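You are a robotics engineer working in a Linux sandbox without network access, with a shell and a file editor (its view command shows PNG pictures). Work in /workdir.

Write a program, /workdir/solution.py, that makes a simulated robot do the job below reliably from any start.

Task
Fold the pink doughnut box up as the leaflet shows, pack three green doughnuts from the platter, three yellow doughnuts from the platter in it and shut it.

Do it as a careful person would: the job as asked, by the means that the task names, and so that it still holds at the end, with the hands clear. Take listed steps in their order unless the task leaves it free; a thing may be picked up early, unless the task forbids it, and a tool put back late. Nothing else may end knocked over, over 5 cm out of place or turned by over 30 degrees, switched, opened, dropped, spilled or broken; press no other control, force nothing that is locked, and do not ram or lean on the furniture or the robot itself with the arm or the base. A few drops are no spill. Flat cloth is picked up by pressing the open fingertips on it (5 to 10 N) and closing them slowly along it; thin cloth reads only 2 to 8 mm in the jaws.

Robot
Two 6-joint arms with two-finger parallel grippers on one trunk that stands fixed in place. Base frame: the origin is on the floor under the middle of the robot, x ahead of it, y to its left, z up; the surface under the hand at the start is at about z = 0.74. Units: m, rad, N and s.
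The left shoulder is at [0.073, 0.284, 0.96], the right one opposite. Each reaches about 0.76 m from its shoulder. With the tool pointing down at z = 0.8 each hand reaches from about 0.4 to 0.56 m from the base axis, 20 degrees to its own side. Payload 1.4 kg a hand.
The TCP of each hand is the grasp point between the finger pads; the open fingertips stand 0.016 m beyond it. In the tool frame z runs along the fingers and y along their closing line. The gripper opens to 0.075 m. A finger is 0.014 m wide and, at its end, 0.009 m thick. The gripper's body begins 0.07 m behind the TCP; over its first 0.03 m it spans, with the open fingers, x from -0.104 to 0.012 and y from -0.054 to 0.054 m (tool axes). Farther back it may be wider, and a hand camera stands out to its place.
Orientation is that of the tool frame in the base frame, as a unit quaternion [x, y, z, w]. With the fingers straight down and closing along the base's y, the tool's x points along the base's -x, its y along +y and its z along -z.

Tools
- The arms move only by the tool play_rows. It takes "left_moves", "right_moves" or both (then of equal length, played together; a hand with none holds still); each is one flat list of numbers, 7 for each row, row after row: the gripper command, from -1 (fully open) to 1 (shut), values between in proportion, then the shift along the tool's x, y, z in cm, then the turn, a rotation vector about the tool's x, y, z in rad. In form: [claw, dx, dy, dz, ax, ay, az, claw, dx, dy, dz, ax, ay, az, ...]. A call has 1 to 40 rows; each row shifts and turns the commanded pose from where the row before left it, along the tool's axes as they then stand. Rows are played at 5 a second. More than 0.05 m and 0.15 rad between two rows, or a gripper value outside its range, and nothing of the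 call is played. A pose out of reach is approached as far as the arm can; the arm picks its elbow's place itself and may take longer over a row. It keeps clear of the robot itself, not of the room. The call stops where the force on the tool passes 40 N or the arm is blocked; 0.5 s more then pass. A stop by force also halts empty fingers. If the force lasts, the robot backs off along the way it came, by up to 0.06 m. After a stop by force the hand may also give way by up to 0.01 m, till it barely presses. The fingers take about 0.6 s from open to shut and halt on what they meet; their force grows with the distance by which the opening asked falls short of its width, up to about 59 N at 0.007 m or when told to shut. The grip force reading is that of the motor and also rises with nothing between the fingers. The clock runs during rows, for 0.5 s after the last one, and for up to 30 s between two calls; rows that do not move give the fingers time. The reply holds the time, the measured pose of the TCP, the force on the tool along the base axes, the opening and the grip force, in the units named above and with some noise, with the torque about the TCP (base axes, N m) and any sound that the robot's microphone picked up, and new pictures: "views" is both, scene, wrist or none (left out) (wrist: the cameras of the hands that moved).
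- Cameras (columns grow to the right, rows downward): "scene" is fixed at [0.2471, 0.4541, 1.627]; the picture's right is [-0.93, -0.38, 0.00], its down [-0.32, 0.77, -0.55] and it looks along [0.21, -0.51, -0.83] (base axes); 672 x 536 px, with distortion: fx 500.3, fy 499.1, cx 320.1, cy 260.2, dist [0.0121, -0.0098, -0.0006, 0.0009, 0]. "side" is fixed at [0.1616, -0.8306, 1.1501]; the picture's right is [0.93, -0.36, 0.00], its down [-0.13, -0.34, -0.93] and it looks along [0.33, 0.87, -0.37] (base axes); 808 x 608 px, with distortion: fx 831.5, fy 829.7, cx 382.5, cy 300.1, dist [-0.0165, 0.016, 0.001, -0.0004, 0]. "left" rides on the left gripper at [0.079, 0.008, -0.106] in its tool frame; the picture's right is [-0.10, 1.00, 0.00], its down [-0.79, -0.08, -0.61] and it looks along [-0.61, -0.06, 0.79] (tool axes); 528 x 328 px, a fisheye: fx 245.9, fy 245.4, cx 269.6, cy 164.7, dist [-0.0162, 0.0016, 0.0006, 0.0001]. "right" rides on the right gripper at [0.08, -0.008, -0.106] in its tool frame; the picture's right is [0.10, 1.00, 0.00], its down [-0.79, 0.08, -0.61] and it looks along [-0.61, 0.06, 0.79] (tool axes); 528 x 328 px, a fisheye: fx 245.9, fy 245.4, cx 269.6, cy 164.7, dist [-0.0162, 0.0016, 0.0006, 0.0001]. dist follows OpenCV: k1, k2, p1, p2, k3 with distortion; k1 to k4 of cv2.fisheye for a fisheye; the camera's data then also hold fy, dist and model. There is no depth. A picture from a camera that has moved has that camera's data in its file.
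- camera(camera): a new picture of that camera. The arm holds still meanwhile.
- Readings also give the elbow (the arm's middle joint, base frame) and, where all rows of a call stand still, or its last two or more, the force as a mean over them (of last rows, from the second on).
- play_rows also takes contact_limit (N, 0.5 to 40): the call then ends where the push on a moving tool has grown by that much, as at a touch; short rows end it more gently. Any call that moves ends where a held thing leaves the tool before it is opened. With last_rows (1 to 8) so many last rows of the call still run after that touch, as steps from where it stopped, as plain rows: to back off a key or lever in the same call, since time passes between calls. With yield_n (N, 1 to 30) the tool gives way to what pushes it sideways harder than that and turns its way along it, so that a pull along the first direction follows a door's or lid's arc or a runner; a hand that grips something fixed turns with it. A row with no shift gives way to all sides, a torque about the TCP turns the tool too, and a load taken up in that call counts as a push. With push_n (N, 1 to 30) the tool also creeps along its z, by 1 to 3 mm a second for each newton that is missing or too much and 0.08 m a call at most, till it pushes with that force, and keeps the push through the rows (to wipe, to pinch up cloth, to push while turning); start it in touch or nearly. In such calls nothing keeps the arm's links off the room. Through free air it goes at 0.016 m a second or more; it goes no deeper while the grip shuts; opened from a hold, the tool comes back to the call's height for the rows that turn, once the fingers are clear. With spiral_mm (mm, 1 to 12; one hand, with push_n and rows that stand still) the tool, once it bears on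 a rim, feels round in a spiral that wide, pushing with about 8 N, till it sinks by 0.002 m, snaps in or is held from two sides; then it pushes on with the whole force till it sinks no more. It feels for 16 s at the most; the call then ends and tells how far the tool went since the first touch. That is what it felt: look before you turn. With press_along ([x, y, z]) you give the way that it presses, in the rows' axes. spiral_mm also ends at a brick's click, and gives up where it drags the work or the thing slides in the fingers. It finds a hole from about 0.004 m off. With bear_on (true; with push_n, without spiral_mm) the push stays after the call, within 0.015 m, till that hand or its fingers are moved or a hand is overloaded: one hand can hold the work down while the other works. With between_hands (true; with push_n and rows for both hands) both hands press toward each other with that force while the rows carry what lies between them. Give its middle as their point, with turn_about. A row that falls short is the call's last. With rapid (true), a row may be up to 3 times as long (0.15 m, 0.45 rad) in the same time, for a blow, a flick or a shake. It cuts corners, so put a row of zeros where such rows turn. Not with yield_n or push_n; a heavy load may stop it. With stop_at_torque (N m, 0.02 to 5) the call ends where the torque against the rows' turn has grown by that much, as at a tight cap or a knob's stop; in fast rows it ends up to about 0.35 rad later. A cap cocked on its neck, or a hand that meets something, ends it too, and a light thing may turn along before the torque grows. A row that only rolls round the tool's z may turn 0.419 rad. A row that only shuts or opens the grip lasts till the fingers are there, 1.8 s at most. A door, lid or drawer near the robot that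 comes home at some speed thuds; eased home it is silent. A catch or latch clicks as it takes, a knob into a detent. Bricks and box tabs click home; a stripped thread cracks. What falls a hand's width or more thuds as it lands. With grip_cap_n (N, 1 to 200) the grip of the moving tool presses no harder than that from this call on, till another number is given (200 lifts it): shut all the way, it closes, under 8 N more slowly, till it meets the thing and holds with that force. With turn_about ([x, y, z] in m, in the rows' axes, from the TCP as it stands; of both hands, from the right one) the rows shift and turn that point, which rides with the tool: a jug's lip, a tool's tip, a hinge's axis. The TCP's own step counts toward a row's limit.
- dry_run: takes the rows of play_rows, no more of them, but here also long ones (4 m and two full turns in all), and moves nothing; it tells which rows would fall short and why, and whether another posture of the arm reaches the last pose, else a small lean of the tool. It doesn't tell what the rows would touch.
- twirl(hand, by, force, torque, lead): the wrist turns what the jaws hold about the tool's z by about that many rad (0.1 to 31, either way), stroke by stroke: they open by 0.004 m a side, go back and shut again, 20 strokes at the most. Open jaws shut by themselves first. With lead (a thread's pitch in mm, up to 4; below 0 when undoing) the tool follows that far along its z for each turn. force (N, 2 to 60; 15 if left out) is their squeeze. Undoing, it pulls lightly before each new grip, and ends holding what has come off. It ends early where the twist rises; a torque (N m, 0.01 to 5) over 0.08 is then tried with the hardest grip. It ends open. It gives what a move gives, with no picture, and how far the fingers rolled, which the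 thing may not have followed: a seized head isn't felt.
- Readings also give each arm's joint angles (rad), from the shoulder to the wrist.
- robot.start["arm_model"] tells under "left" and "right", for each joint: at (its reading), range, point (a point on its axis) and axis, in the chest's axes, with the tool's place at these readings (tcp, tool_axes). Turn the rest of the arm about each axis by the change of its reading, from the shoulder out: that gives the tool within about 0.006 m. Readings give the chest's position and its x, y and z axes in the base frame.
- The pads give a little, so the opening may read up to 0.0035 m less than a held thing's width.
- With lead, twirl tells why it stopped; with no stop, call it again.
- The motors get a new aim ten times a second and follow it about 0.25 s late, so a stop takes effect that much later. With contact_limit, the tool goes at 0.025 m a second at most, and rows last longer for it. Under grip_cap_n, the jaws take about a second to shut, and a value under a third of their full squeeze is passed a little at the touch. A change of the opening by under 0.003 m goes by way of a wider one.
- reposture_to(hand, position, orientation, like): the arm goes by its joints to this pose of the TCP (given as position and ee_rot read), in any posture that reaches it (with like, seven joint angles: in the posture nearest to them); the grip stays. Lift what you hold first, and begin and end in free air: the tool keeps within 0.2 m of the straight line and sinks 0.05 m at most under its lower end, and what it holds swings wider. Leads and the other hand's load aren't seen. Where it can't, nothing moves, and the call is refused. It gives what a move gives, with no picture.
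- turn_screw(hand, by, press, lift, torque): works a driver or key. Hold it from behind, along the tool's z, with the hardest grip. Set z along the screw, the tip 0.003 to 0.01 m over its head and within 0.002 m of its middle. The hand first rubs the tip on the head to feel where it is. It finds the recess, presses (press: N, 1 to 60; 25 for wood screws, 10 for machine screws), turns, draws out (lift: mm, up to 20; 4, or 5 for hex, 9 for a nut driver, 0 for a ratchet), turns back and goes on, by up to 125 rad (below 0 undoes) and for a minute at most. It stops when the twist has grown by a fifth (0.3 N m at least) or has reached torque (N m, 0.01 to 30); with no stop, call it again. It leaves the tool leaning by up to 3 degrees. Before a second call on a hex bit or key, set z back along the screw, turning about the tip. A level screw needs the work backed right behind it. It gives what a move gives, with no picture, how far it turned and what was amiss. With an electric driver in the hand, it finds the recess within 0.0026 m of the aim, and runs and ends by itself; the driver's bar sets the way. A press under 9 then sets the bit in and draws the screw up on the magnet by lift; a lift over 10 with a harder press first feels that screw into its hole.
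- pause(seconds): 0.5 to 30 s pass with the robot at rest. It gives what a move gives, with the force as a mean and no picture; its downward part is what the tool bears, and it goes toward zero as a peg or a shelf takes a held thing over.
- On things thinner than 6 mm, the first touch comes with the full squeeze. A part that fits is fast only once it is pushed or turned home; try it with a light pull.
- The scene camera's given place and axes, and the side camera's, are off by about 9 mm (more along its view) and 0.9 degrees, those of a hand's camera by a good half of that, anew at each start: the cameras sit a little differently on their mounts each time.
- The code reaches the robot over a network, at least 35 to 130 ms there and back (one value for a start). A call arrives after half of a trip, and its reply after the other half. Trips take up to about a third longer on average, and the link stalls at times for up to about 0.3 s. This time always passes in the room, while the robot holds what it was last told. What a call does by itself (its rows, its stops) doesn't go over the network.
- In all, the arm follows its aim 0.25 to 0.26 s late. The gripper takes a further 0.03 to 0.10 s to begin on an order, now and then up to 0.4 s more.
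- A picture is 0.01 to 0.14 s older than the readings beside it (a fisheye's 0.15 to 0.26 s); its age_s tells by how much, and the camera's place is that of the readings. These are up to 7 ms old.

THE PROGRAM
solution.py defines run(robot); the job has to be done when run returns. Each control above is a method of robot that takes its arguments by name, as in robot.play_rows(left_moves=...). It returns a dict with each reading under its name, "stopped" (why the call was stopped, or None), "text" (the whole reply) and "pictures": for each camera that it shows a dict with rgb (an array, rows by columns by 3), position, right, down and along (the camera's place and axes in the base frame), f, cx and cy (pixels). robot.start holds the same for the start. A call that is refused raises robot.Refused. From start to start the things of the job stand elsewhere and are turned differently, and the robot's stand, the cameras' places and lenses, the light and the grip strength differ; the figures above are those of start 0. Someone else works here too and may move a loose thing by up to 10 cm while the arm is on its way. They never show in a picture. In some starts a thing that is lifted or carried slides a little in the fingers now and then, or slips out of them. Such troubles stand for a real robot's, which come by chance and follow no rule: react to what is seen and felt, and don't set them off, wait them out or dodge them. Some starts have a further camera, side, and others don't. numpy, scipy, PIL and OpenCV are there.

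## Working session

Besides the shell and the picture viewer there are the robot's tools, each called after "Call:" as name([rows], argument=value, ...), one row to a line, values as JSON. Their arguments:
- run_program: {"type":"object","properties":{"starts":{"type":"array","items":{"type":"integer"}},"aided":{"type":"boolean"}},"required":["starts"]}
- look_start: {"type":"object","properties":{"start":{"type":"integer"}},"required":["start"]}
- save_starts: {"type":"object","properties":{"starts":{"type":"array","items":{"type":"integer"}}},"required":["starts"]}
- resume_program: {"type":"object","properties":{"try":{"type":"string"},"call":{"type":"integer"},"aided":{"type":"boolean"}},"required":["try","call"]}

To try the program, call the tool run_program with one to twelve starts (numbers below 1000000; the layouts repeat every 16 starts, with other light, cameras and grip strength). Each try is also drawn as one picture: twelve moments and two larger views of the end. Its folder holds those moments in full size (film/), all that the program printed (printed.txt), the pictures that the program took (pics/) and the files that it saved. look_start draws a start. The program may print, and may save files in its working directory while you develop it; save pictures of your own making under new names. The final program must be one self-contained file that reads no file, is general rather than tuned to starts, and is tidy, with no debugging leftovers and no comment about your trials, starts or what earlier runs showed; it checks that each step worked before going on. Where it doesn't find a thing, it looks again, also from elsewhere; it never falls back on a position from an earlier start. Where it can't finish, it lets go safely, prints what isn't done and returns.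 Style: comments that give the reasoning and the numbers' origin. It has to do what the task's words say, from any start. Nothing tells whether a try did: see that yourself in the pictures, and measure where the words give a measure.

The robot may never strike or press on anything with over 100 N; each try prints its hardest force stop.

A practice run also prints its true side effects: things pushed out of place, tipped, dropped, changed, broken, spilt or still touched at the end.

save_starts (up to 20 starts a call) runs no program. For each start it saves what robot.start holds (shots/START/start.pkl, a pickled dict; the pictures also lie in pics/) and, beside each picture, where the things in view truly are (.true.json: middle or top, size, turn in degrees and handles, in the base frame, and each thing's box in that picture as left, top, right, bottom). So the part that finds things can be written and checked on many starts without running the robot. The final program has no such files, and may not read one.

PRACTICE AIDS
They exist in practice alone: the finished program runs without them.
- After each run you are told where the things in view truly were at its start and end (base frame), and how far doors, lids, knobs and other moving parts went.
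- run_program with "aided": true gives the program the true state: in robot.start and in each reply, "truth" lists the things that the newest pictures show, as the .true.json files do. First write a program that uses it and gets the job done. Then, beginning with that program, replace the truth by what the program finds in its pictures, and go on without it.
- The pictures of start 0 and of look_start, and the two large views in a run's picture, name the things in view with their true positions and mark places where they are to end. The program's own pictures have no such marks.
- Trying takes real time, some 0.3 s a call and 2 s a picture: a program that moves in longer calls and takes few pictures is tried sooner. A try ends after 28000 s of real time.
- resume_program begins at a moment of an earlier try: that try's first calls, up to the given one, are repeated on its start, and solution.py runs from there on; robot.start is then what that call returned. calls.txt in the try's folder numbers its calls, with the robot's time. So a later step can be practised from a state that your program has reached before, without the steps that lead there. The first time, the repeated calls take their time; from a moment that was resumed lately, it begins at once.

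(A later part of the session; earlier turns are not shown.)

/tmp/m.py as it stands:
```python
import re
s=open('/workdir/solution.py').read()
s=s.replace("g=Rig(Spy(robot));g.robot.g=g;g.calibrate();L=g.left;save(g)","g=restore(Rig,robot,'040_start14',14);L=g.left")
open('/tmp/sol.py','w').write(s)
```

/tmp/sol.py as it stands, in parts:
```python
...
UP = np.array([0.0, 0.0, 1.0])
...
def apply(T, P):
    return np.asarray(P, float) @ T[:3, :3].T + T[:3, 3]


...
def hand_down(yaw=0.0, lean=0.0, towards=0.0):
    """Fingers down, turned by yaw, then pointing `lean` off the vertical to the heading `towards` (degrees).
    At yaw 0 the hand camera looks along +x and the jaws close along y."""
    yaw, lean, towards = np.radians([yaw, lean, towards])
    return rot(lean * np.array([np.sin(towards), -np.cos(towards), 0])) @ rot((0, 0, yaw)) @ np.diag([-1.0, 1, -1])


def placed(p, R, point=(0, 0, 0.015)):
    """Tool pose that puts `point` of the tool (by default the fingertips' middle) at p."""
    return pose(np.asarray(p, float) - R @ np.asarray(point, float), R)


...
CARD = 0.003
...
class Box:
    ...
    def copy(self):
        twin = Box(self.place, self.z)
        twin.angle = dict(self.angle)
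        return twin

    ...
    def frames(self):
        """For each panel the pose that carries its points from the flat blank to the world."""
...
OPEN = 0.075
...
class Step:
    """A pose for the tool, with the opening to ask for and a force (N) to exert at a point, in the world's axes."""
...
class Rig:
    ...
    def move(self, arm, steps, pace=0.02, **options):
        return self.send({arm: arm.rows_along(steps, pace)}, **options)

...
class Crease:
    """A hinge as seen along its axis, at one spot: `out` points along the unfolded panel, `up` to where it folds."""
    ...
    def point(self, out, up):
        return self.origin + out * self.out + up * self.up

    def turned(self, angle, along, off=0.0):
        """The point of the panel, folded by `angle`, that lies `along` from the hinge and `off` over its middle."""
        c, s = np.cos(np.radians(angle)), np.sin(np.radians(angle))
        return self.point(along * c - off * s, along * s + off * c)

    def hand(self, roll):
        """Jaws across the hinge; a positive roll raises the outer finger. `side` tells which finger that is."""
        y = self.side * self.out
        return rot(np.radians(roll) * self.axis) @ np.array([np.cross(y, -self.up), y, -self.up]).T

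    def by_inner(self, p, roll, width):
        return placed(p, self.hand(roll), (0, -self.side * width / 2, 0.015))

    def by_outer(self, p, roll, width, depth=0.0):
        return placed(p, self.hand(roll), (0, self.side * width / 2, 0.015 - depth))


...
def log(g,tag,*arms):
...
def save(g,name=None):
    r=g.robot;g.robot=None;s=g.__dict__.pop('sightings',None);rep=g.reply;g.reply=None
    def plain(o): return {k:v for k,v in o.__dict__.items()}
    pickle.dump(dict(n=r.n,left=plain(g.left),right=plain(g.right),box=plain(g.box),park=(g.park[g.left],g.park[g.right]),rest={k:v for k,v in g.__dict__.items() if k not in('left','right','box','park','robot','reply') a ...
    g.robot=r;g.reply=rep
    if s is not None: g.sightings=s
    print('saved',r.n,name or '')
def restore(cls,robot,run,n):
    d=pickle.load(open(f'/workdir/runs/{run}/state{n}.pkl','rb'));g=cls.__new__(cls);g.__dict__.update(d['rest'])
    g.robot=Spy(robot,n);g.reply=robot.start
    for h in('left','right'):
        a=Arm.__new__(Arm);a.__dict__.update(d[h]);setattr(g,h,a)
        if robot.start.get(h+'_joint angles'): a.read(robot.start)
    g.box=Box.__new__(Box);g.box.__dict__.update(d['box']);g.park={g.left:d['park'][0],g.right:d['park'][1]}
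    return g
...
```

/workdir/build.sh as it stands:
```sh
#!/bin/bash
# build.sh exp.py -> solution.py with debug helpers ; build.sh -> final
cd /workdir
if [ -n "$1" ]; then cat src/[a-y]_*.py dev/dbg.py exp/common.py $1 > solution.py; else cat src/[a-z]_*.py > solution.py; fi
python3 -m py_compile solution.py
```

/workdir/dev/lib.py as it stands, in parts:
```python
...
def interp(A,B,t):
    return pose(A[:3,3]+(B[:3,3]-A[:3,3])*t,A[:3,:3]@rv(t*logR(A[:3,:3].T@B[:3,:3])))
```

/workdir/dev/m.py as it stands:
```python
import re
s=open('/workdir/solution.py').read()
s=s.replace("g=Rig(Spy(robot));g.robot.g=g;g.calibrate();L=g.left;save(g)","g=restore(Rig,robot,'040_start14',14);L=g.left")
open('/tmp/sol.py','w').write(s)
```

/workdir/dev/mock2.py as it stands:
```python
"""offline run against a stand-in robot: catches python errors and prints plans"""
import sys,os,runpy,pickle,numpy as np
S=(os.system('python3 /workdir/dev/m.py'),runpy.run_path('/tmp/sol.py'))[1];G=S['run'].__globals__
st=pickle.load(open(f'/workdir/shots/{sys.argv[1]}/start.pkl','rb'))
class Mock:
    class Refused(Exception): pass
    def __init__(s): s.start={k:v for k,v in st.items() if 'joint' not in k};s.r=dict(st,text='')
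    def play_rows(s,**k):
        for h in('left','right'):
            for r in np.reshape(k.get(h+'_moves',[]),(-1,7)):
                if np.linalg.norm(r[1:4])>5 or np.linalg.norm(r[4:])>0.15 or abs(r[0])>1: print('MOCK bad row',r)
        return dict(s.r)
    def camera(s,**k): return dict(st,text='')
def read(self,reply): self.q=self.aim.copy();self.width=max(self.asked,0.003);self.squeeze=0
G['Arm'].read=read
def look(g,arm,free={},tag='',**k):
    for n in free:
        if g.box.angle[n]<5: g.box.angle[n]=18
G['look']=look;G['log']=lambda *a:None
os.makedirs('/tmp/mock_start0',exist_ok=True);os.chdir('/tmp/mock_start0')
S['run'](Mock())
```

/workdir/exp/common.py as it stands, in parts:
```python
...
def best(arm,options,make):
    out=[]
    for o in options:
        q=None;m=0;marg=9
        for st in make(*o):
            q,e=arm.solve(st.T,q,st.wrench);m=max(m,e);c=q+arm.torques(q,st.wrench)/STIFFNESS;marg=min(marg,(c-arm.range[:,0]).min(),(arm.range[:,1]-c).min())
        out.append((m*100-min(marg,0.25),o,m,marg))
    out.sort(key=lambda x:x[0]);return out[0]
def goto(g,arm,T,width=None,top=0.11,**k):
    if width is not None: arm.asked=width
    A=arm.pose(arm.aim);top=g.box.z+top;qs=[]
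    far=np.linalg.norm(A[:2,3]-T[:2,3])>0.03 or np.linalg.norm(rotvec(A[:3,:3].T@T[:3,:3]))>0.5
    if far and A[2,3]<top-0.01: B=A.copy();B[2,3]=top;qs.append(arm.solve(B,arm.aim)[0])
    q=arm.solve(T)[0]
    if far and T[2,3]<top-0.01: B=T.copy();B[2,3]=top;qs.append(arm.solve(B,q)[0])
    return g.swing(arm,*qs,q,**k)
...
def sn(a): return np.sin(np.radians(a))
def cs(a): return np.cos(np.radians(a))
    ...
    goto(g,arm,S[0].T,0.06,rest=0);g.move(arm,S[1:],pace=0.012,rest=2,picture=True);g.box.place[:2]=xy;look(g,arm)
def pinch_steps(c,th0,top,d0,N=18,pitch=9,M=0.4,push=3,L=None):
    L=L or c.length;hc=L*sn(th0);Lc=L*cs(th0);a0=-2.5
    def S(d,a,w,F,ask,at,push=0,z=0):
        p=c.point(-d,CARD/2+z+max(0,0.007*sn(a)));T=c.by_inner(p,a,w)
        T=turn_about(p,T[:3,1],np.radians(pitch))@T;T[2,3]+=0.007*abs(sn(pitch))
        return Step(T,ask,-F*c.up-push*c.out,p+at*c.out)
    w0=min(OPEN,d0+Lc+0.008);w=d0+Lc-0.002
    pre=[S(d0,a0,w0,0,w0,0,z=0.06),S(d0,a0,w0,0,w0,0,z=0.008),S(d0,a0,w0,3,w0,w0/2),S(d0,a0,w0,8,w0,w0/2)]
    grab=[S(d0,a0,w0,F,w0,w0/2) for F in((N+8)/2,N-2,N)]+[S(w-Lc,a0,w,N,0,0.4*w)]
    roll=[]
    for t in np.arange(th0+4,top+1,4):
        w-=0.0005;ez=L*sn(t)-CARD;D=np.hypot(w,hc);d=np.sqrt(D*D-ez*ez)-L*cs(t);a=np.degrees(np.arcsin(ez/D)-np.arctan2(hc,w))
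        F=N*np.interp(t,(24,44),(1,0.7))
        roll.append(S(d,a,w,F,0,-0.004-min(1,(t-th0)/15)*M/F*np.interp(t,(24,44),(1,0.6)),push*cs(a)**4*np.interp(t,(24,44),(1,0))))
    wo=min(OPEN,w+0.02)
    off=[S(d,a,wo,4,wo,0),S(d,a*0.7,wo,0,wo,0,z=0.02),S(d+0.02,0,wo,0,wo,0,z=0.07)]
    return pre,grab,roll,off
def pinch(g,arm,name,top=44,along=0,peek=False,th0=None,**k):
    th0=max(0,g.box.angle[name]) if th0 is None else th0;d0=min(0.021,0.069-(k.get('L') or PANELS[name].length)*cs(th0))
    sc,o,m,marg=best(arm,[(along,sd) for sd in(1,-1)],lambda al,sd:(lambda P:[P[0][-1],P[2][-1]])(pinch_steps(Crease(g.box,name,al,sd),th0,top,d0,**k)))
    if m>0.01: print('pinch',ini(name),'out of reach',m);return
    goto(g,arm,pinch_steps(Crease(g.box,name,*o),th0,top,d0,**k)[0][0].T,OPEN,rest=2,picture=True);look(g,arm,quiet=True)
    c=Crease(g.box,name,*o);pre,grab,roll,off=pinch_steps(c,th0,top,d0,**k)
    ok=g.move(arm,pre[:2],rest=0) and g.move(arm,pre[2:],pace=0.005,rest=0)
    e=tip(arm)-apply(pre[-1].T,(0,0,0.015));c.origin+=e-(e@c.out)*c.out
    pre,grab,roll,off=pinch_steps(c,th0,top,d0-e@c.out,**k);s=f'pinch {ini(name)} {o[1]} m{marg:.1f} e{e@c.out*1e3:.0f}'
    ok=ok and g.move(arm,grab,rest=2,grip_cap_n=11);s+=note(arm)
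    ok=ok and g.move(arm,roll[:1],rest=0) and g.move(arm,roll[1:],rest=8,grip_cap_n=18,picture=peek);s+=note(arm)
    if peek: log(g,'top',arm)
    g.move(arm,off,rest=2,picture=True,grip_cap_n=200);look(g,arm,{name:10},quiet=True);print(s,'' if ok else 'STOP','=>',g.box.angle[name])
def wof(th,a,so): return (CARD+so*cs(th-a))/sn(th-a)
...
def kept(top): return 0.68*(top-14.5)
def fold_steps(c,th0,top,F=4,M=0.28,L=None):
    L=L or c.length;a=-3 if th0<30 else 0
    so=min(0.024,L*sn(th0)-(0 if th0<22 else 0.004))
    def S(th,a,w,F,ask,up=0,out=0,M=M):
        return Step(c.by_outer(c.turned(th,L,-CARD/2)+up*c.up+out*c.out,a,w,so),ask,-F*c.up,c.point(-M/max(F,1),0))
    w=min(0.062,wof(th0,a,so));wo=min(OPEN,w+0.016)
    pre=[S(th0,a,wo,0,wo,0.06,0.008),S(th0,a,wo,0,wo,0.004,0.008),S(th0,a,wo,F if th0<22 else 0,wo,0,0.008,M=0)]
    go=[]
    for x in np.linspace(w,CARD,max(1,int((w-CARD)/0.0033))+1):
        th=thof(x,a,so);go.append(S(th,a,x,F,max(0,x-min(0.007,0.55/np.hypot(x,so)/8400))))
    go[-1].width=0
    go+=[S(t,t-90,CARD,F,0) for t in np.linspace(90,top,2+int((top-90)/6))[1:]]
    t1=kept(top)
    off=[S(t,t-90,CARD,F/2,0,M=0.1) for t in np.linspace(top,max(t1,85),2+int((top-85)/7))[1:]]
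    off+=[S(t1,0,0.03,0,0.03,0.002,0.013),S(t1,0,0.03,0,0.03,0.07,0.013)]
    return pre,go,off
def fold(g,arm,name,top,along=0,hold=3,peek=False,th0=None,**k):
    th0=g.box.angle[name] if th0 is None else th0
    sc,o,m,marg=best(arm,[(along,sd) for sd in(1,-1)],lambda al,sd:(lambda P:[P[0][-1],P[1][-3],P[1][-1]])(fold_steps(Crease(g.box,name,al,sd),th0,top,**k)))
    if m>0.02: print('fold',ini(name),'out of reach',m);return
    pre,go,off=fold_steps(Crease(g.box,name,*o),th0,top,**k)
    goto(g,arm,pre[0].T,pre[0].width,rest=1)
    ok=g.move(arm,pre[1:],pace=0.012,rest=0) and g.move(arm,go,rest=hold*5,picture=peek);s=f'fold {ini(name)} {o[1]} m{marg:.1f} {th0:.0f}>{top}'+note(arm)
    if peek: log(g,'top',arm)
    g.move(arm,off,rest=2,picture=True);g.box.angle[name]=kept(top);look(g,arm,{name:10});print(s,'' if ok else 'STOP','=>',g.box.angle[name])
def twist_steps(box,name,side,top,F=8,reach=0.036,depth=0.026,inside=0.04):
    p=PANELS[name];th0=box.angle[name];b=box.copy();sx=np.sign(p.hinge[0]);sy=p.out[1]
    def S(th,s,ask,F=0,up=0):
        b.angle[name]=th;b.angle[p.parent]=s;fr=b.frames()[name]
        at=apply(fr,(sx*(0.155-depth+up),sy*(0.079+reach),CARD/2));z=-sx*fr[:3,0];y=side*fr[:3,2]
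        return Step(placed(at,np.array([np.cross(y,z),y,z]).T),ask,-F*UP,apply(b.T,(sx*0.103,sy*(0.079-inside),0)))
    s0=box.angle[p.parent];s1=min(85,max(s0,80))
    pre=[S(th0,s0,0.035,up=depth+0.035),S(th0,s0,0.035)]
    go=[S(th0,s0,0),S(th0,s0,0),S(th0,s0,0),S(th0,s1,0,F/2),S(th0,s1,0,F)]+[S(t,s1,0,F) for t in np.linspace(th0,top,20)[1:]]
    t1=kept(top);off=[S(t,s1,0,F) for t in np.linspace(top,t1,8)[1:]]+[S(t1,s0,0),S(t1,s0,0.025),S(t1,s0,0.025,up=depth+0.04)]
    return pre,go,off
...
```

Call:
run_program(starts=[14,30], aided=true)

```text
start 14: the program ran to its end; ended at 180 s after 50 calls; force stops 0; side effects: none; picture: runs/041_start14/film.png
truly, at the start (base frame, m): pink doughnut box middle [0.449, 0.243, 0.741], turned -5.0 degrees; green doughnut middle [0.445, -0.131, 0.755], turned -69.0 degrees; pink doughnut box inside top [0.449, 0.245, 0.743], turned -5.0 degrees; green doughnut middle [0.385, -0.039, 0.755], turned 78.0 degrees; green doughnut middle [0.537, -0.07, 0.755], turned 2.0 degrees; yellow doughnut middle [0.522, -0.147, 0.755], turned 73.0 degrees; yellow doughnut middle [0.369, -0.115, 0.755], turned 149.0 degrees; yellow doughnut middle [0.461, -0.055, 0.755], turned -140.0 degrees; pink doughnut box left front ear middle [0.307, 0.148, 0.741], turned to -0.0 degrees (shut 90.0, open 0.0); pink doughnut box left side middle [0.316, 0.255, 0.741], turned to 0.0 degrees (shut 90.0, open 0.0); pink doughnut box front wall middle [0.44, 0.138, 0.741], turned to -0.0 degrees (shut 90.0, open 0.0); pink doughnut box wall top middle [0.437, 0.11, 0.741], turned to -0.0 degrees (shut 90.0, open 0.0); pink doughnut box inner wall middle [0.435, 0.083, 0.741], turned to -0.0 degrees (shut 90.0, open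 0.0); platter middle [0.453, -0.093, 0.746], turned -102.0 degrees; pink doughnut box left back ear middle [0.326, 0.361, 0.741], turned to 0.0 degrees (shut 90.0, open 0.0); pink doughnut box back wall middle [0.459, 0.349, 0.741], turned to -0.0 degrees (shut 90.0, open 0.0)
truly, at the end (base frame, m): pink doughnut box middle [0.532, 0.168, 0.742], turned 41.0 degrees; green doughnut middle [0.451, -0.158, 0.755], turned -65.0 degrees; pink doughnut box inside top [0.531, 0.169, 0.743], turned 41.0 degrees; green doughnut middle [0.385, -0.07, 0.755], turned 82.0 degrees; green doughnut middle [0.539, -0.092, 0.755], turned 6.0 degrees; yellow doughnut middle [0.528, -0.169, 0.755], turned 77.0 degrees; yellow doughnut middle [0.374, -0.147, 0.755], turned 153.0 degrees; yellow doughnut middle [0.462, -0.081, 0.755], turned -136.0 degrees; pink doughnut box right back ear middle [0.541, 0.306, 0.77], turned to 40.4 degrees (shut 90.0, open 0.0); pink doughnut box back wall middle [0.463, 0.248, 0.742], turned to -0.2 degrees (shut 90.0, open 0.0); pink doughnut box right lid wing middle [0.488, 0.408, 0.742], turned to 0.1 degrees (shut 90.0, open 0.0); pink doughnut box lid middle [0.397, 0.325, 0.741], turned to 0.1 degrees (shut 90.0, open 0.0); pink doughnut box right side middle [0.619, 0.242, 0.766], turned to 76.1 degrees (shut 90.0, open 0.0); pink doughnut box left back ear middle [0.375, 0.172, 0.765], turned to 0.1 degrees (shut 90.0, open 0.0); pink doughnut box lid flap middle [0.334, 0.398, 0.742], turned to 0.1 degrees (shut 90.0, open 0.0); pink doughnut box left lid wing middle [0.301, 0.247, 0.742], turned to 0.1 degrees (shut 90.0, open 0.0)
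truly, parts that move: pink doughnut box left front ear turns from 90 (shut) to 0 (open) degrees: -0 at the start, -0 to 136.2 on the way, 77.6 at the end; pink doughnut box left side turns from 90 (shut) to 0 (open) degrees: 0 at the start, 0 to 130.8 on the way, 73.4 at the end; pink doughnut box front wall turns from 90 (shut) to 0 (open) degrees: -0 at the start, -0 to 0.4 on the way, 0.4 at the end; pink doughnut box wall top turns from 90 (shut) to 0 (open) degrees: -0 at the start, -0 to 0.1 on the way, 0.1 at the end; pink doughnut box inner wall turns from 90 (shut) to 0 (open) degrees: -0 at the start, -0 to -0 on the way, 0 at the end; pink doughnut box left back ear turns from 90 (shut) to 0 (open) degrees: 0 at the start, 0 to 0.1 on the way, 0.1 at the end; pink doughnut box back wall turns from 90 (shut) to 0 (open) degrees: -0 at the start, -0.2 to 0.1 on the way, -0.2 at the end; pink doughnut box left lid wing turns from 90 (shut) to 0 (open) degrees: 0 at the start, 0 to 0.1 on the way, 0.1 at the end
saved 14 
  look 1.00 [16,1] -2 
pinch ns 1 m0.5 e4 [w62 g12 F20] [w25 g0 F9]  => 17.3
26 top l[-87,1,28] e[3,1,6] r[0,-1,0] F[3,1,7] R7 w2.7 g8 box[-7,7,1]y0t0 ns=131
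  look 0.88 [-1,-1] -0 ns=74+-1(73.4)
fold ns 1 m0.1 17>135 [w3 g8 F7]  => 73.4
pinch fs -1 m0.4 e-1 [w69 g11 F18] [w17 g0 F8]  => 16.1
37 top l[83,2,29] e[-1,2,2] r[0,0,0] F[-4,1,7] R6 w1.7 g51 box[-4,11,1]y0t0 fs=135 ffe=-1 fbe=-1 ns=73
  look 0.94 [5,1] -0 fs=77+-1(76.0)
fold fs -1 m0.3 16>135 [w2 g51 F7]  => 76.0
saved 38 
41 third l[-89,-103,25] e[-1,2,0] r[0,1,0] F[0,2,10] R10 w1.7 g51 box[-8,9,2]y2t0 nfe=42 ns=80 ffe=-1 fs=76
43 top l[-89,-51,25] e[0,1,0] r[0,0,0] F[0,1,7] R6 w1.7 g51 box[-9,10,2]y3t0 nfe=136 ns=80 fs=76
  look 0.44 [14,0] 2 nfe=78+-10(77.6)
twist nfe 1 m0.7 >138 [w2 g51 F7]  => 77.6
twist ffe out of reach 0.020220319844695106
47 third l[79,101,17] e[-7,-4,-7] r[-2,2,-3] F[-1,-2,4] R8 w2.6 g51 box[6,-21,2]y14t0 fbe=28 fs=79 ffe=-1
49 top l[88,38,21] e[2,-14,-3] r[-4,-1,-2] F[2,-3,8] R8 w4.6 g51 box[101,-59,2]y51t0 fbe=89 fs=78 ffe=-1
  look 0.00 [0,0] 0 fbe=40+-10(40.4)
  OFF TRUTH [-105,71,-801]
twist fbe -1 m0.0 >138 [w5 g51 F8]  => 40.4
twist nbe out of reach 0.10154294381191857
saved 50

start 30: the program ran to its end; ended at 253 s after 69 calls; force stops 0; side effects: none; picture: runs/041_start30/film.png
truly, at the start (base frame, m): pink doughnut box middle [0.449, 0.243, 0.741], turned -5.0 degrees; green doughnut middle [0.445, -0.131, 0.755], turned -69.0 degrees; pink doughnut box inside top [0.449, 0.245, 0.743], turned -5.0 degrees; green doughnut middle [0.385, -0.039, 0.755], turned 78.0 degrees; green doughnut middle [0.537, -0.07, 0.755], turned 2.0 degrees; yellow doughnut middle [0.522, -0.147, 0.755], turned 73.0 degrees; yellow doughnut middle [0.369, -0.115, 0.755], turned 149.0 degrees; yellow doughnut middle [0.461, -0.055, 0.755], turned -140.0 degrees; purple t-shirt middle [0.425, -0.473, 0.77];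 pink doughnut box left front ear middle [0.307, 0.148, 0.741], turned to -0.0 degrees (shut 90.0, open 0.0); pink doughnut box left side middle [0.316, 0.255, 0.741], turned to 0.0 degrees (shut 90.0, open 0.0); washing basket middle [0.42, -0.465, 0.762], turned -90.0 degrees; pink doughnut box front wall middle [0.44, 0.138, 0.741], turned to -0.0 degrees (shut 90.0, open 0.0); pink doughnut box wall top middle [0.437, 0.11, 0.741], turned to -0.0 degrees (shut 90.0, open 0.0); pink doughnut box inner wall middle [0.435, 0.083, 0.741], turned to -0.0 degrees (shut 90.0, open 0.0); pink doughnut box left back ear middle [0.326, 0.361, 0.741], turned to 0.0 degrees (shut 90.0, open 0.0)
truly, at the end (base frame, m): pink doughnut box middle [0.418, 0.211, 0.742], turned 4.0 degrees; green doughnut middle [0.445, -0.131, 0.755], turned -69.0 degrees; pink doughnut box inside top [0.418, 0.213, 0.743], turned 4.0 degrees; green doughnut middle [0.385, -0.039, 0.755], turned 78.0 degrees; green doughnut middle [0.537, -0.07, 0.755], turned 2.0 degrees; yellow doughnut middle [0.522, -0.147, 0.755], turned 73.0 degrees; yellow doughnut middle [0.369, -0.115, 0.755], turned 149.0 degrees; yellow doughnut middle [0.461, -0.055, 0.755], turned -140.0 degrees; pink doughnut box left back ear middle [0.324, 0.289, 0.772], turned to 78.7 degrees (shut 90.0, open 0.0); pink doughnut box left side middle [0.303, 0.204, 0.765], turned to 75.1 degrees (shut 90.0, open 0.0); pink doughnut box back wall middle [0.411, 0.317, 0.742], turned to 0.0 degrees (shut 90.0, open 0.0); pink doughnut box left lid wing middle [0.282, 0.413, 0.742], turned to 0.2 degrees (shut 90.0, open 0.0); pink doughnut box left front ear middle [0.335, 0.121, 0.773], turned to 76.9 degrees (shut 90.0, open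 0.0); pink doughnut box lid middle [0.405, 0.418, 0.742], turned to -0.0 degrees (shut 90.0, open 0.0); pink doughnut box right back ear middle [0.503, 0.306, 0.771], turned to 64.9 degrees (shut 90.0, open 0.0); pink doughnut box front wall middle [0.424, 0.105, 0.742], turned to 0.6 degrees (shut 90.0, open 0.0)
truly, parts that move: pink doughnut box left front ear turns from 90 (shut) to 0 (open) degrees: -0 at the start, -0.1 to 135.7 on the way, 76.9 at the end; pink doughnut box left side turns from 90 (shut) to 0 (open) degrees: 0 at the start, 0 to 133.2 on the way, 75.1 at the end; pink doughnut box front wall turns from 90 (shut) to 0 (open) degrees: -0 at the start, -0 to 0.6 on the way, 0.6 at the end; pink doughnut box wall top turns from 90 (shut) to 0 (open) degrees: -0 at the start, -0 to -0 on the way, -0 at the end; pink doughnut box inner wall turns from 90 (shut) to 0 (open) degrees: -0 at the start, -0 to -0 on the way, -0 at the end; pink doughnut box left back ear turns from 90 (shut) to 0 (open) degrees: 0 at the start, 0 to 137.9 on the way, 78.7 at the end; pink doughnut box left lid wing turns from 90 (shut) to 0 (open) degrees: 0 at the start, 0 to 0.2 on the way, 0.2 at the end; pink doughnut box back wall turns from 90 (shut) to 0 (open) degrees: -0 at the start, -0.7 to 0.2 on the way, 0 at the end
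saved 14 
  look 1.00 [18,1] -1 
pinch ns 1 m0.5 e8 [w59 g13 F21] [w0 g25 F8]  => 0.1
pinch ns 1 m0.5 e6 [w61 g7 F20] [w7 g0 F7]  => 14.0
33 top l[-88,-2,28] e[-1,-1,4] r[0,1,0] F[2,0,5] R6 w1.7 g51 box[-10,7,1]y1t0 ns=133
  look 0.80 [-5,-2] -0 ns=76+-1(74.8)
fold ns 1 m0.1 14>135 [w2 g51 F5]  => 74.8
pinch fs -1 m0.4 e-3 [w72 g9 F18] [w32 g0 F6]  => 17.9
44 top l[85,1,25] e[0,1,0] r[0,-1,1] F[3,0,1] R5 w1.8 g51 box[-4,9,1]y1t0 fs=136 ffe=-2 fbe=-2 ns=74
  look 0.96 [1,0] 0 fs=77+-1(76.2)
fold fs -1 m0.4 18>135 [w2 g51 F1]  => 76.2
saved 45 
48 third l[-91,-105,23] e[-3,0,-3] r[0,1,0] F[0,2,6] R5 w1.9 g50 box[-9,6,2]y1t0 nfe=43 ns=80 ffe=-1 fs=76
50 top l[-91,-53,23] e[-2,0,-2] r[0,0,0] F[0,0,1] R2 w1.9 g52 box[-12,8,1]y3t0 nfe=136 ns=80 fs=76
  look 0.43 [10,0] 2 nfe=78+-10(77.5)
  OFF TRUTH [9,1,-34]
twist nfe 1 m0.7 >138 [w2 g52 F1]  => 77.5
54 third l[87,-106,27] e[-1,0,2] r[0,1,0] F[0,2,6] R6 w2.1 g51 box[-7,8,1]y-0t0 ffe=42 fs=80 nfe=77 fbe=-1
56 top l[80,-52,29] e[-9,1,3] r[1,2,2] F[-1,1,6] R5 w2.0 g51 box[-3,24,2]y-7t0 ffe=126 fs=79 fbe=-1 nfe=77
  look 0.86 [0,18] -7 ffe=79+-2(71.9)
twist ffe 1 m0.0 >138 [w2 g51 F6]  => 71.9
60 third l[87,105,25] e[-1,-1,-1] r[0,1,0] F[0,-2,5] R9 w1.9 g51 box[-9,5,2]y1t0 fbe=43 fs=80 ffe=72
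62 top l[81,46,28] e[-8,-6,3] r[-3,1,-1] F[-1,-2,6] R5 w1.9 g51 box[16,-35,2]y20t0 fbe=116 fs=78 ffe=72
  look 0.17 [10,-30] 6 fbe=57+-3(65.0)
  OFF TRUTH [-14,45,-275]
twist fbe -1 m0.0 >138 [w2 g51 F6]  => 65.0
  OFF TRUTH [9,6,30]
66 third l[-92,106,23] e[-4,1,-3] r[0,1,0] F[0,-2,5] R5 w1.9 g51 box[-7,10,1]y0t0 nbe=43 ns=81 fbe=65 nfe=77
68 top l[-91,52,23] e[-2,-1,-2] r[0,0,0] F[0,-1,1] R3 w1.9 g52 box[-5,5,1]y1t0 nbe=138 ns=81 nfe=77 fbe=65
  look 0.90 [-4,-3] -0 nbe=79+-10(78.7)
twist nbe -1 m0.3 >138 [w2 g52 F1]  => 78.7
saved 69
```

```bash
cd /workdir
python3 - <<'EOF'
s=open('exp/common.py').read()
s=s.replace("def pinch_steps(","""def CR(box,name,al,sd):
    if name!='inner wall': return Crease(box,name,al,sd)
    c=Crease(box,'wall top',al,sd);c.origin=c.point(0.0035,0);c.length=0.0487;return c
def ang(g,name): return g.box.angle[name]+(g.box.angle['wall top'] if name=='inner wall' else 0)
def pinch_steps(""",1)
i=s.index("def pinch(");j=s.index("def twist_steps")
s=s[:i]+s[i:j].replace("Crease(g.box","CR(g.box").replace("max(0,g.box.angle[name])","max(0,ang(g,name))").replace("th0=g.box.angle[name] if","th0=ang(g,name) if").replace("'=>',g.box.angle[name]","'=>',ang(g,name)").replace("PANELS[name].length","CR(g.box,name,0,1).length")+s[j:]
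s=s.replace("np.interp(t,(24,44),(1,0.7))","np.interp(t,(24,44),(1,0.85))")
s=s.replace("def fold_steps(c,th0,top,F=4,M=0.28,L=None):","def fold_steps(c,th0,top,F=4,M=0.28,L=None,flat=0):")
s=s.replace("    t1=kept(top)\n    off=[S(t,t-90","""    if flat:
        l=L-so+0.002
        def P(t,a,w,F,up=0):
            p=c.turned(t,l,-CARD/2)+(up+0.003*cs(a))*c.up;return Step(c.by_outer(p,a,w),w,-F*c.up,p)
        go+=[P(top+(165-top)*f,(top-90)*(1-f),0.012+0.03*f,7+5*f) for f in np.linspace(0.12,1,8)]+[P(t,0,0.042,14) for t in np.linspace(165,flat,3)[1:]]
        off=[P(t,0,0.042,F) for t,F in((flat,7),(165,2),(150,0),(130,0),(110,0))]+[P(100,0,0.042,0,0.07)]
        return pre,go,off
    t1=kept(top)
    off=[S(t,t-90""")
s+='''
def lever_steps(c,th0,top,N=14,L=0.054,amax=48):
    P=lambda t:np.array([L*cs(t)-0.002*sn(t),L*sn(t)+0.002*cs(t)])
    d=min(0.03,0.068-P(th0)[0]);so=P(th0)[1]
    def S(a,w,F,ask,at=0,z=0,dd=0):
        p=c.point(-d-dd,CARD/2+z+max(0,0.007*sn(a)));return Step(c.by_inner(p,a,w),ask,-F*c.up,p+at*c.out)
    pre=[S(0,OPEN,0,OPEN,z=0.09),S(0,OPEN,0,OPEN,z=0.006),S(0,OPEN,6,OPEN),S(0,OPEN,N,OPEN)];go=[]
    for t in np.arange(th0,top+1,5):
        x,z=P(t);x+=d;a=min(amax,np.degrees(np.arctan2(z,x)-np.arcsin(so/np.hypot(x,z))));w=x*cs(a)+z*sn(a);F=N*np.interp(a,(25,50),(1,0.8))
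        go.append(S(a,w,F,0,d-0.004-max(d,min(1,(t-th0)/30)*0.25/F)))
    off=[S(a,OPEN,4,OPEN),S(a*0.6,OPEN,0,OPEN,z=0.003),S(10,OPEN,0,OPEN,z=0.012,dd=0.012),S(5,OPEN,0,OPEN,z=0.10,dd=0.012)]
    return pre,go,off
def lever(g,arm,name,top,along=0,peek=False,cap=10,**k):
    th0=g.box.angle[name]
    sc,o,m,marg=best(arm,[(along*sd,sd) for sd in(1,-1)],lambda al,sd:(lambda P:[P[0][-1],P[1][-1]])(lever_steps(CR(g.box,name,al,sd),th0,top,**k)))
    pre,go,off=lever_steps(CR(g.box,name,*o),th0,top,**k);goto(g,arm,pre[0].T,OPEN,rest=1)
    ok=g.move(arm,pre[1:],pace=0.012,rest=0,picture=peek);log(g,'down',arm)
    if peek: ok=ok and g.move(arm,go[:7],grip_cap_n=cap,picture=True);log(g,'half',arm);go=go[7:]
    ok=ok and g.move(arm,go,rest=15,grip_cap_n=cap,picture=peek);log(g,'top',arm)
    g.move(arm,off,rest=2,picture=True,grip_cap_n=200);look(g,arm,{name:10});log(g,f'lever m{marg:.1f} {ok}',arm)
def tuck_steps(box,al,sd,s=0.033,N=6):
    b=box.copy();c=Crease(box,'front wall',al,sd);f0=box.angle['front wall'];T0=box.angle['wall top']+box.angle['inner wall'];w0=box.angle['wall top']
    def S(f,D,F,a=-8,up=0,ask=None):
        T=D-f;b.angle.update({'front wall':f,'wall top':np.interp(T,(T0,180),(w0,90))});b.angle['inner wall']=T-b.angle['wall top'];fr=b.frames()
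        p=apply(fr['inner wall'],(-al,-0.138-s,0))+up*UP;y=sd*c.hand(a)[:,1]
        w=max(((apply(fr[n],(-al,yy,0))-p)@y) for n,yy in(('front wall',-0.131),('inner wall',-0.138),('front wall',-0.105)))
        # the tip's flat end rests on a rising panel with its outer edge
        if D<180: p=p+0.006*c.out;w-=0.006
        w=w+0.002 if ask is None else ask
        return Step(c.by_inner(p,a,max(w,0.009)),w,-F*UP,p)
    D0=f0+T0
    pre=[S(f0,D0,0,up=0.04,ask=0.058),S(f0,D0,0,up=0.004,ask=0.058)]
    go=[S(np.interp(D,(D0,180,215),(f0,max(f0,75),90)),D,N*np.interp(D,(D0,170),(0.3,1))) for D in np.linspace(D0,215,9)]
    go+=[S(90,D,N*np.interp(D,(215,260),(1,0.6)),a=np.interp(D,(215,260),(-8,0))) for D in(225,235,245,255)]+[S(90,270,3,a=0,ask=0)]
    last=None
    for st in go:
        if last is not None and abs(st.width-last)<0.0032: st.width=last
        last=st.width
    return pre,go,[S(90,270,0,a=0,ask=0.03),S(90,270,0,a=0,ask=0.03,up=0.08)]
def tuck(g,arm,**k):
    sc,o,m,marg=best(arm,[(0,sd) for sd in(1,-1)],lambda al,sd:tuck_steps(g.box,al,sd,**k)[1][::4])
    pre,go,off=tuck_steps(g.box,*o,**k);goto(g,arm,pre[0].T,pre[0].width,top=0.13,rest=1);g.move(arm,pre[1:],rest=0)
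    for i in range(0,len(go),3): g.move(arm,go[i:i+3],pace=0.008,rest=1,picture=True);log(g,'tuck',arm)
    g.move(arm,off,rest=2,picture=True);look(g,arm);log(g,'end',arm)
'''
open('exp/common.py','w').write(s)
EOF
cat > exp/e5.py <<'EOF'
def run(robot):
    g=restore(Rig,robot,'041_start30',69);L=g.left
    goto(g,L,placed(apply(g.box.T,(-0.08,-0.06,0.13)),hand_down(0)),OPEN,rest=2,picture=True);look(g,L);log(g,'begin',L)
    if g.box.angle['near side']<60 or g.box.angle['near front ear']<50: return
    for i in range(2):
        pinch(g,L,'inner wall',top=56,peek=True,M=0.3)
        if ang(g,'inner wall')>10: break
    fold(g,L,'inner wall',140,peek=True,flat=178,M=0.2);log(g,'folded',L);save(g)
    pinch(g,L,'front wall',top=48,peek=True,L=0.055,th0=2);log(g,'pinched',L);save(g)
    if g.box.angle['front wall']<10: return
    lever(g,L,'front wall',100,peek=True);save(g)
    tuck(g,L);save(g)
EOF
./build.sh exp/e5.py; sed -i "s/        if g.box.angle\[n\]<5: g.box.angle\[n\]=18/        if g.box.angle[n]<5: g.box.angle[n]=18\n        elif n=='front wall': g.box.angle[n]=55/" dev/mock2.py; python3 dev/mock2.py 14
```

```text
pinch iw -1 m0.3 e-0 [w3 g0 F17] [w3 g0 F11]  => 18.0
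fold iw -1 m0.5 18>140 [w42 g0 F17]  => 85.34
saved 82 
pinch fw -1 m0.4 e-0 [w3 g0 F18] [w3 g0 F11]  => 18
saved 89 
saved 94 
saved 102 
```

Call:
resume_program(try="041_start30", call=69, aided=true)

```text
start 30: the program ran to its end; ended at 271 s after 13 calls; force stops 1, the hardest at 53 N; side effects: none; picture: runs/042_start30/film.png
truly, at the start (base frame, m): pink doughnut box middle [0.449, 0.243, 0.741], turned -5.0 degrees; green doughnut middle [0.445, -0.131, 0.755], turned -69.0 degrees; pink doughnut box inside top [0.449, 0.245, 0.743], turned -5.0 degrees; green doughnut middle [0.385, -0.039, 0.755], turned 78.0 degrees; green doughnut middle [0.537, -0.07, 0.755], turned 2.0 degrees; yellow doughnut middle [0.522, -0.147, 0.755], turned 73.0 degrees; yellow doughnut middle [0.369, -0.115, 0.755], turned 149.0 degrees; yellow doughnut middle [0.461, -0.055, 0.755], turned -140.0 degrees; purple t-shirt middle [0.425, -0.473, 0.77]; pink doughnut box left front ear middle [0.307, 0.148, 0.741], turned to -0.0 degrees (shut 90.0, open 0.0); pink doughnut box left side middle [0.316, 0.255, 0.741], turned to 0.0 degrees (shut 90.0, open 0.0); washing basket middle [0.42, -0.465, 0.762], turned -90.0 degrees; pink doughnut box front wall middle [0.44, 0.138, 0.741], turned to -0.0 degrees (shut 90.0, open 0.0); pink doughnut box wall top middle [0.437, 0.11, 0.741], turned to -0.0 degrees (shut 90.0, open 0.0); pink doughnut box inner wall middle [0.435, 0.083, 0.741], turned to -0.0 degrees (shut 90.0, open 0.0); pink doughnut box left back ear middle [0.326, 0.361, 0.741], turned to 0.0 degrees (shut 90.0, open 0.0)
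truly, at the end (base frame, m): pink doughnut box middle [0.266, 0.171, 0.742], turned -82.0 degrees; green doughnut middle [0.437, -0.173, 0.755], turned -54.0 degrees; pink doughnut box inside top [0.268, 0.172, 0.743], turned -82.0 degrees; green doughnut middle [0.356, -0.099, 0.755], turned 93.0 degrees; green doughnut middle [0.511, -0.092, 0.755], turned 17.0 degrees; yellow doughnut middle [0.515, -0.17, 0.755], turned 88.0 degrees; yellow doughnut middle [0.359, -0.177, 0.755], turned 164.0 degrees; yellow doughnut middle [0.433, -0.096, 0.755], turned -125.0 degrees; pink doughnut box right front ear middle [0.187, 0.069, 0.771], turned to 59.7 degrees (shut 90.0, open 0.0); pink doughnut box right side middle [0.282, 0.058, 0.766], turned to 76.3 degrees (shut 90.0, open 0.0); pink doughnut box right back ear middle [0.365, 0.095, 0.772], turned to 71.1 degrees (shut 90.0, open 0.0); pink doughnut box front wall middle [0.161, 0.156, 0.74], turned to -1.2 degrees (shut 90.0, open 0.0); pink doughnut box wall top middle [0.134, 0.152, 0.739], turned to 0.1 degrees (shut 90.0, open 0.0); pink doughnut box left front ear middle [0.169, 0.247, 0.772], turned to 75.1 degrees (shut 90.0, open 0.0); pink doughnut box inner wall middle [0.107, 0.149, 0.739], turned to 0.0 degrees (shut 90.0, open 0.0); pink doughnut box back wall middle [0.372, 0.186, 0.742], turned to -0.6 degrees (shut 90.0, open 0.0)
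truly, parts that move: pink doughnut box left front ear turns from 90 (shut) to 0 (open) degrees: -0 at the start, -0 to 134.9 on the way, 75.1 at the end; pink doughnut box left side turns from 90 (shut) to 0 (open) degrees: 0 at the start, 0 to 131.4 on the way, 74 at the end; pink doughnut box front wall turns from 90 (shut) to 0 (open) degrees: -0 at the start, -7.4 to 1.1 on the way, -1.2 at the end; pink doughnut box wall top turns from 90 (shut) to 0 (open) degrees: -0 at the start, -0 to 0.1 on the way, 0.1 at the end; pink doughnut box inner wall turns from 90 (shut) to 0 (open) degrees: -0 at the start, -0 to -0 on the way, 0 at the end; pink doughnut box left back ear turns from 90 (shut) to 0 (open) degrees: 0 at the start, 0 to 22 on the way, 6.5 at the end; pink doughnut box left lid wing turns from 90 (shut) to 0 (open) degrees: 0 at the start, 0 to 0.2 on the way, 0.2 at the end; pink doughnut box back wall turns from 90 (shut) to 0 (open) degrees: -0 at the start, -0.6 to 1.7 on the way, -0.6 at the end
 short by 0.017 m and 0.105 rad)
72 top l[50,-77,111] e[0,0,0] r[0,0,0] F[0,0,0] R2 w74.5 g0 box[-4,-3,2]y1t0 ffe=60 fw=-1 fs=76 nfe=75 fbe=71 ns=74
  TXT 73 left hand out of reach, approached as far as the arm can: row 1 (row 1: the arm would meet the robot's body; short by 0.002 m and 0.105 rad)
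  OFF TRUTH [0,8,12]
pinch iw -1 m0.6 e-77 [w74 g0 F0] [w74 g0 F0] STOP => 0.1
  TXT 74 left hand out of reach, approached as far as the arm can: row 1 (row 1: the arm would meet the robot's body; short by 0.02 m and 0.122 rad)
  OFF TRUTH [0,8,12]
  TXT 75 left hand out of reach, approached as far as the arm can: row 1 (row 1: the arm would meet the robot's body; short by 0.017 m and 0.105 rad)
75 top l[43,-74,111] e[0,0,0] r[0,0,0] F[0,0,0] R2 w74.5 g0 box[-11,-2,2]y1t0 ffe=60 fw=-1 fs=76 nfe=75 fbe=71 ns=74
  TXT 76 left hand out of reach, approached as far as the arm can: row 1 (row 1: the arm would meet the robot's body; short by 0.002 m and 0.122 rad)
  OFF TRUTH [0,8,12]
pinch iw -1 m0.6 e-80 [w74 g0 F0] [w74 g0 F0] STOP => 0.1
  TXT 77 left hand out of reach, approached as far as the arm can: row 1 (row 1: the arm would meet the robot's body; short by 0.017 m and 0.105 rad)
  TXT 78 left hand out of reach, approached as far as the arm can: row 1 (row 1: the arm would meet the robot's body; short by 0.012 m and 0.07 rad)
78 top l[43,-74,111] e[0,0,0] r[0,0,0] F[0,0,0] R2 w74.5 g0 box[-11,-2,2]y1t0 ffe=60 fw=-1 fs=76 nfe=75 fbe=71 ns=74
  TXT 79 left hand out of reach, approached as far as the arm can: row 1 (row 1: the arm would meet the robot's body; short by 0.023 m and 0.105 rad)
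  look 0.77 [-7,1] 0 iw=0+-10(0.0)
fold iw -1 m0.4 0>140 [w74 g0 F0] STOP => 0.1
79 folded l[50,-75,111] e[0,0,0] r[0,0,0] F[0,0,0] R1 w41.6 g0 box[-4,-3,2]y1t0 ffe=60 fw=-1 fs=76 nfe=75 fbe=71 ns=74
saved 79 
  TXT 80 left hand out of reach, approached as far as the arm can: row 2 (row 2: the arm would meet the robot's body; short by 0.011 m and 0.105 rad)
  OFF TRUTH [-1,9,3]
  TXT 81 stopped in row 6 (left hand): the force on the tool passed its limit at 53 N (the readings are from after the stop) (hand on the robot's body); the commanded pose is now 
81 top l[63,-60,102] e[0,0,0] r[0,0,0] F[0,0,0] R6 w74.0 g0 box[-11,-2,2]y1t0 ffe=60 fs=76 fw=-1 fbe=71 nfe=75 ns=74
  OFF TRUTH [0,9,1]
pinch fw -1 m0.6 e-46 [w74 g0 F0] [w74 g0 F0] STOP => -1.2
82 pinched l[57,-41,166] e[-5,-5,-7] r[-2,2,1] F[-4,-1,-10] R1 w74.5 g0 box[-11,-2,2]y1t0 ffe=60 fs=76 fbe=71 fw=-1 nfe=75
saved 82
```

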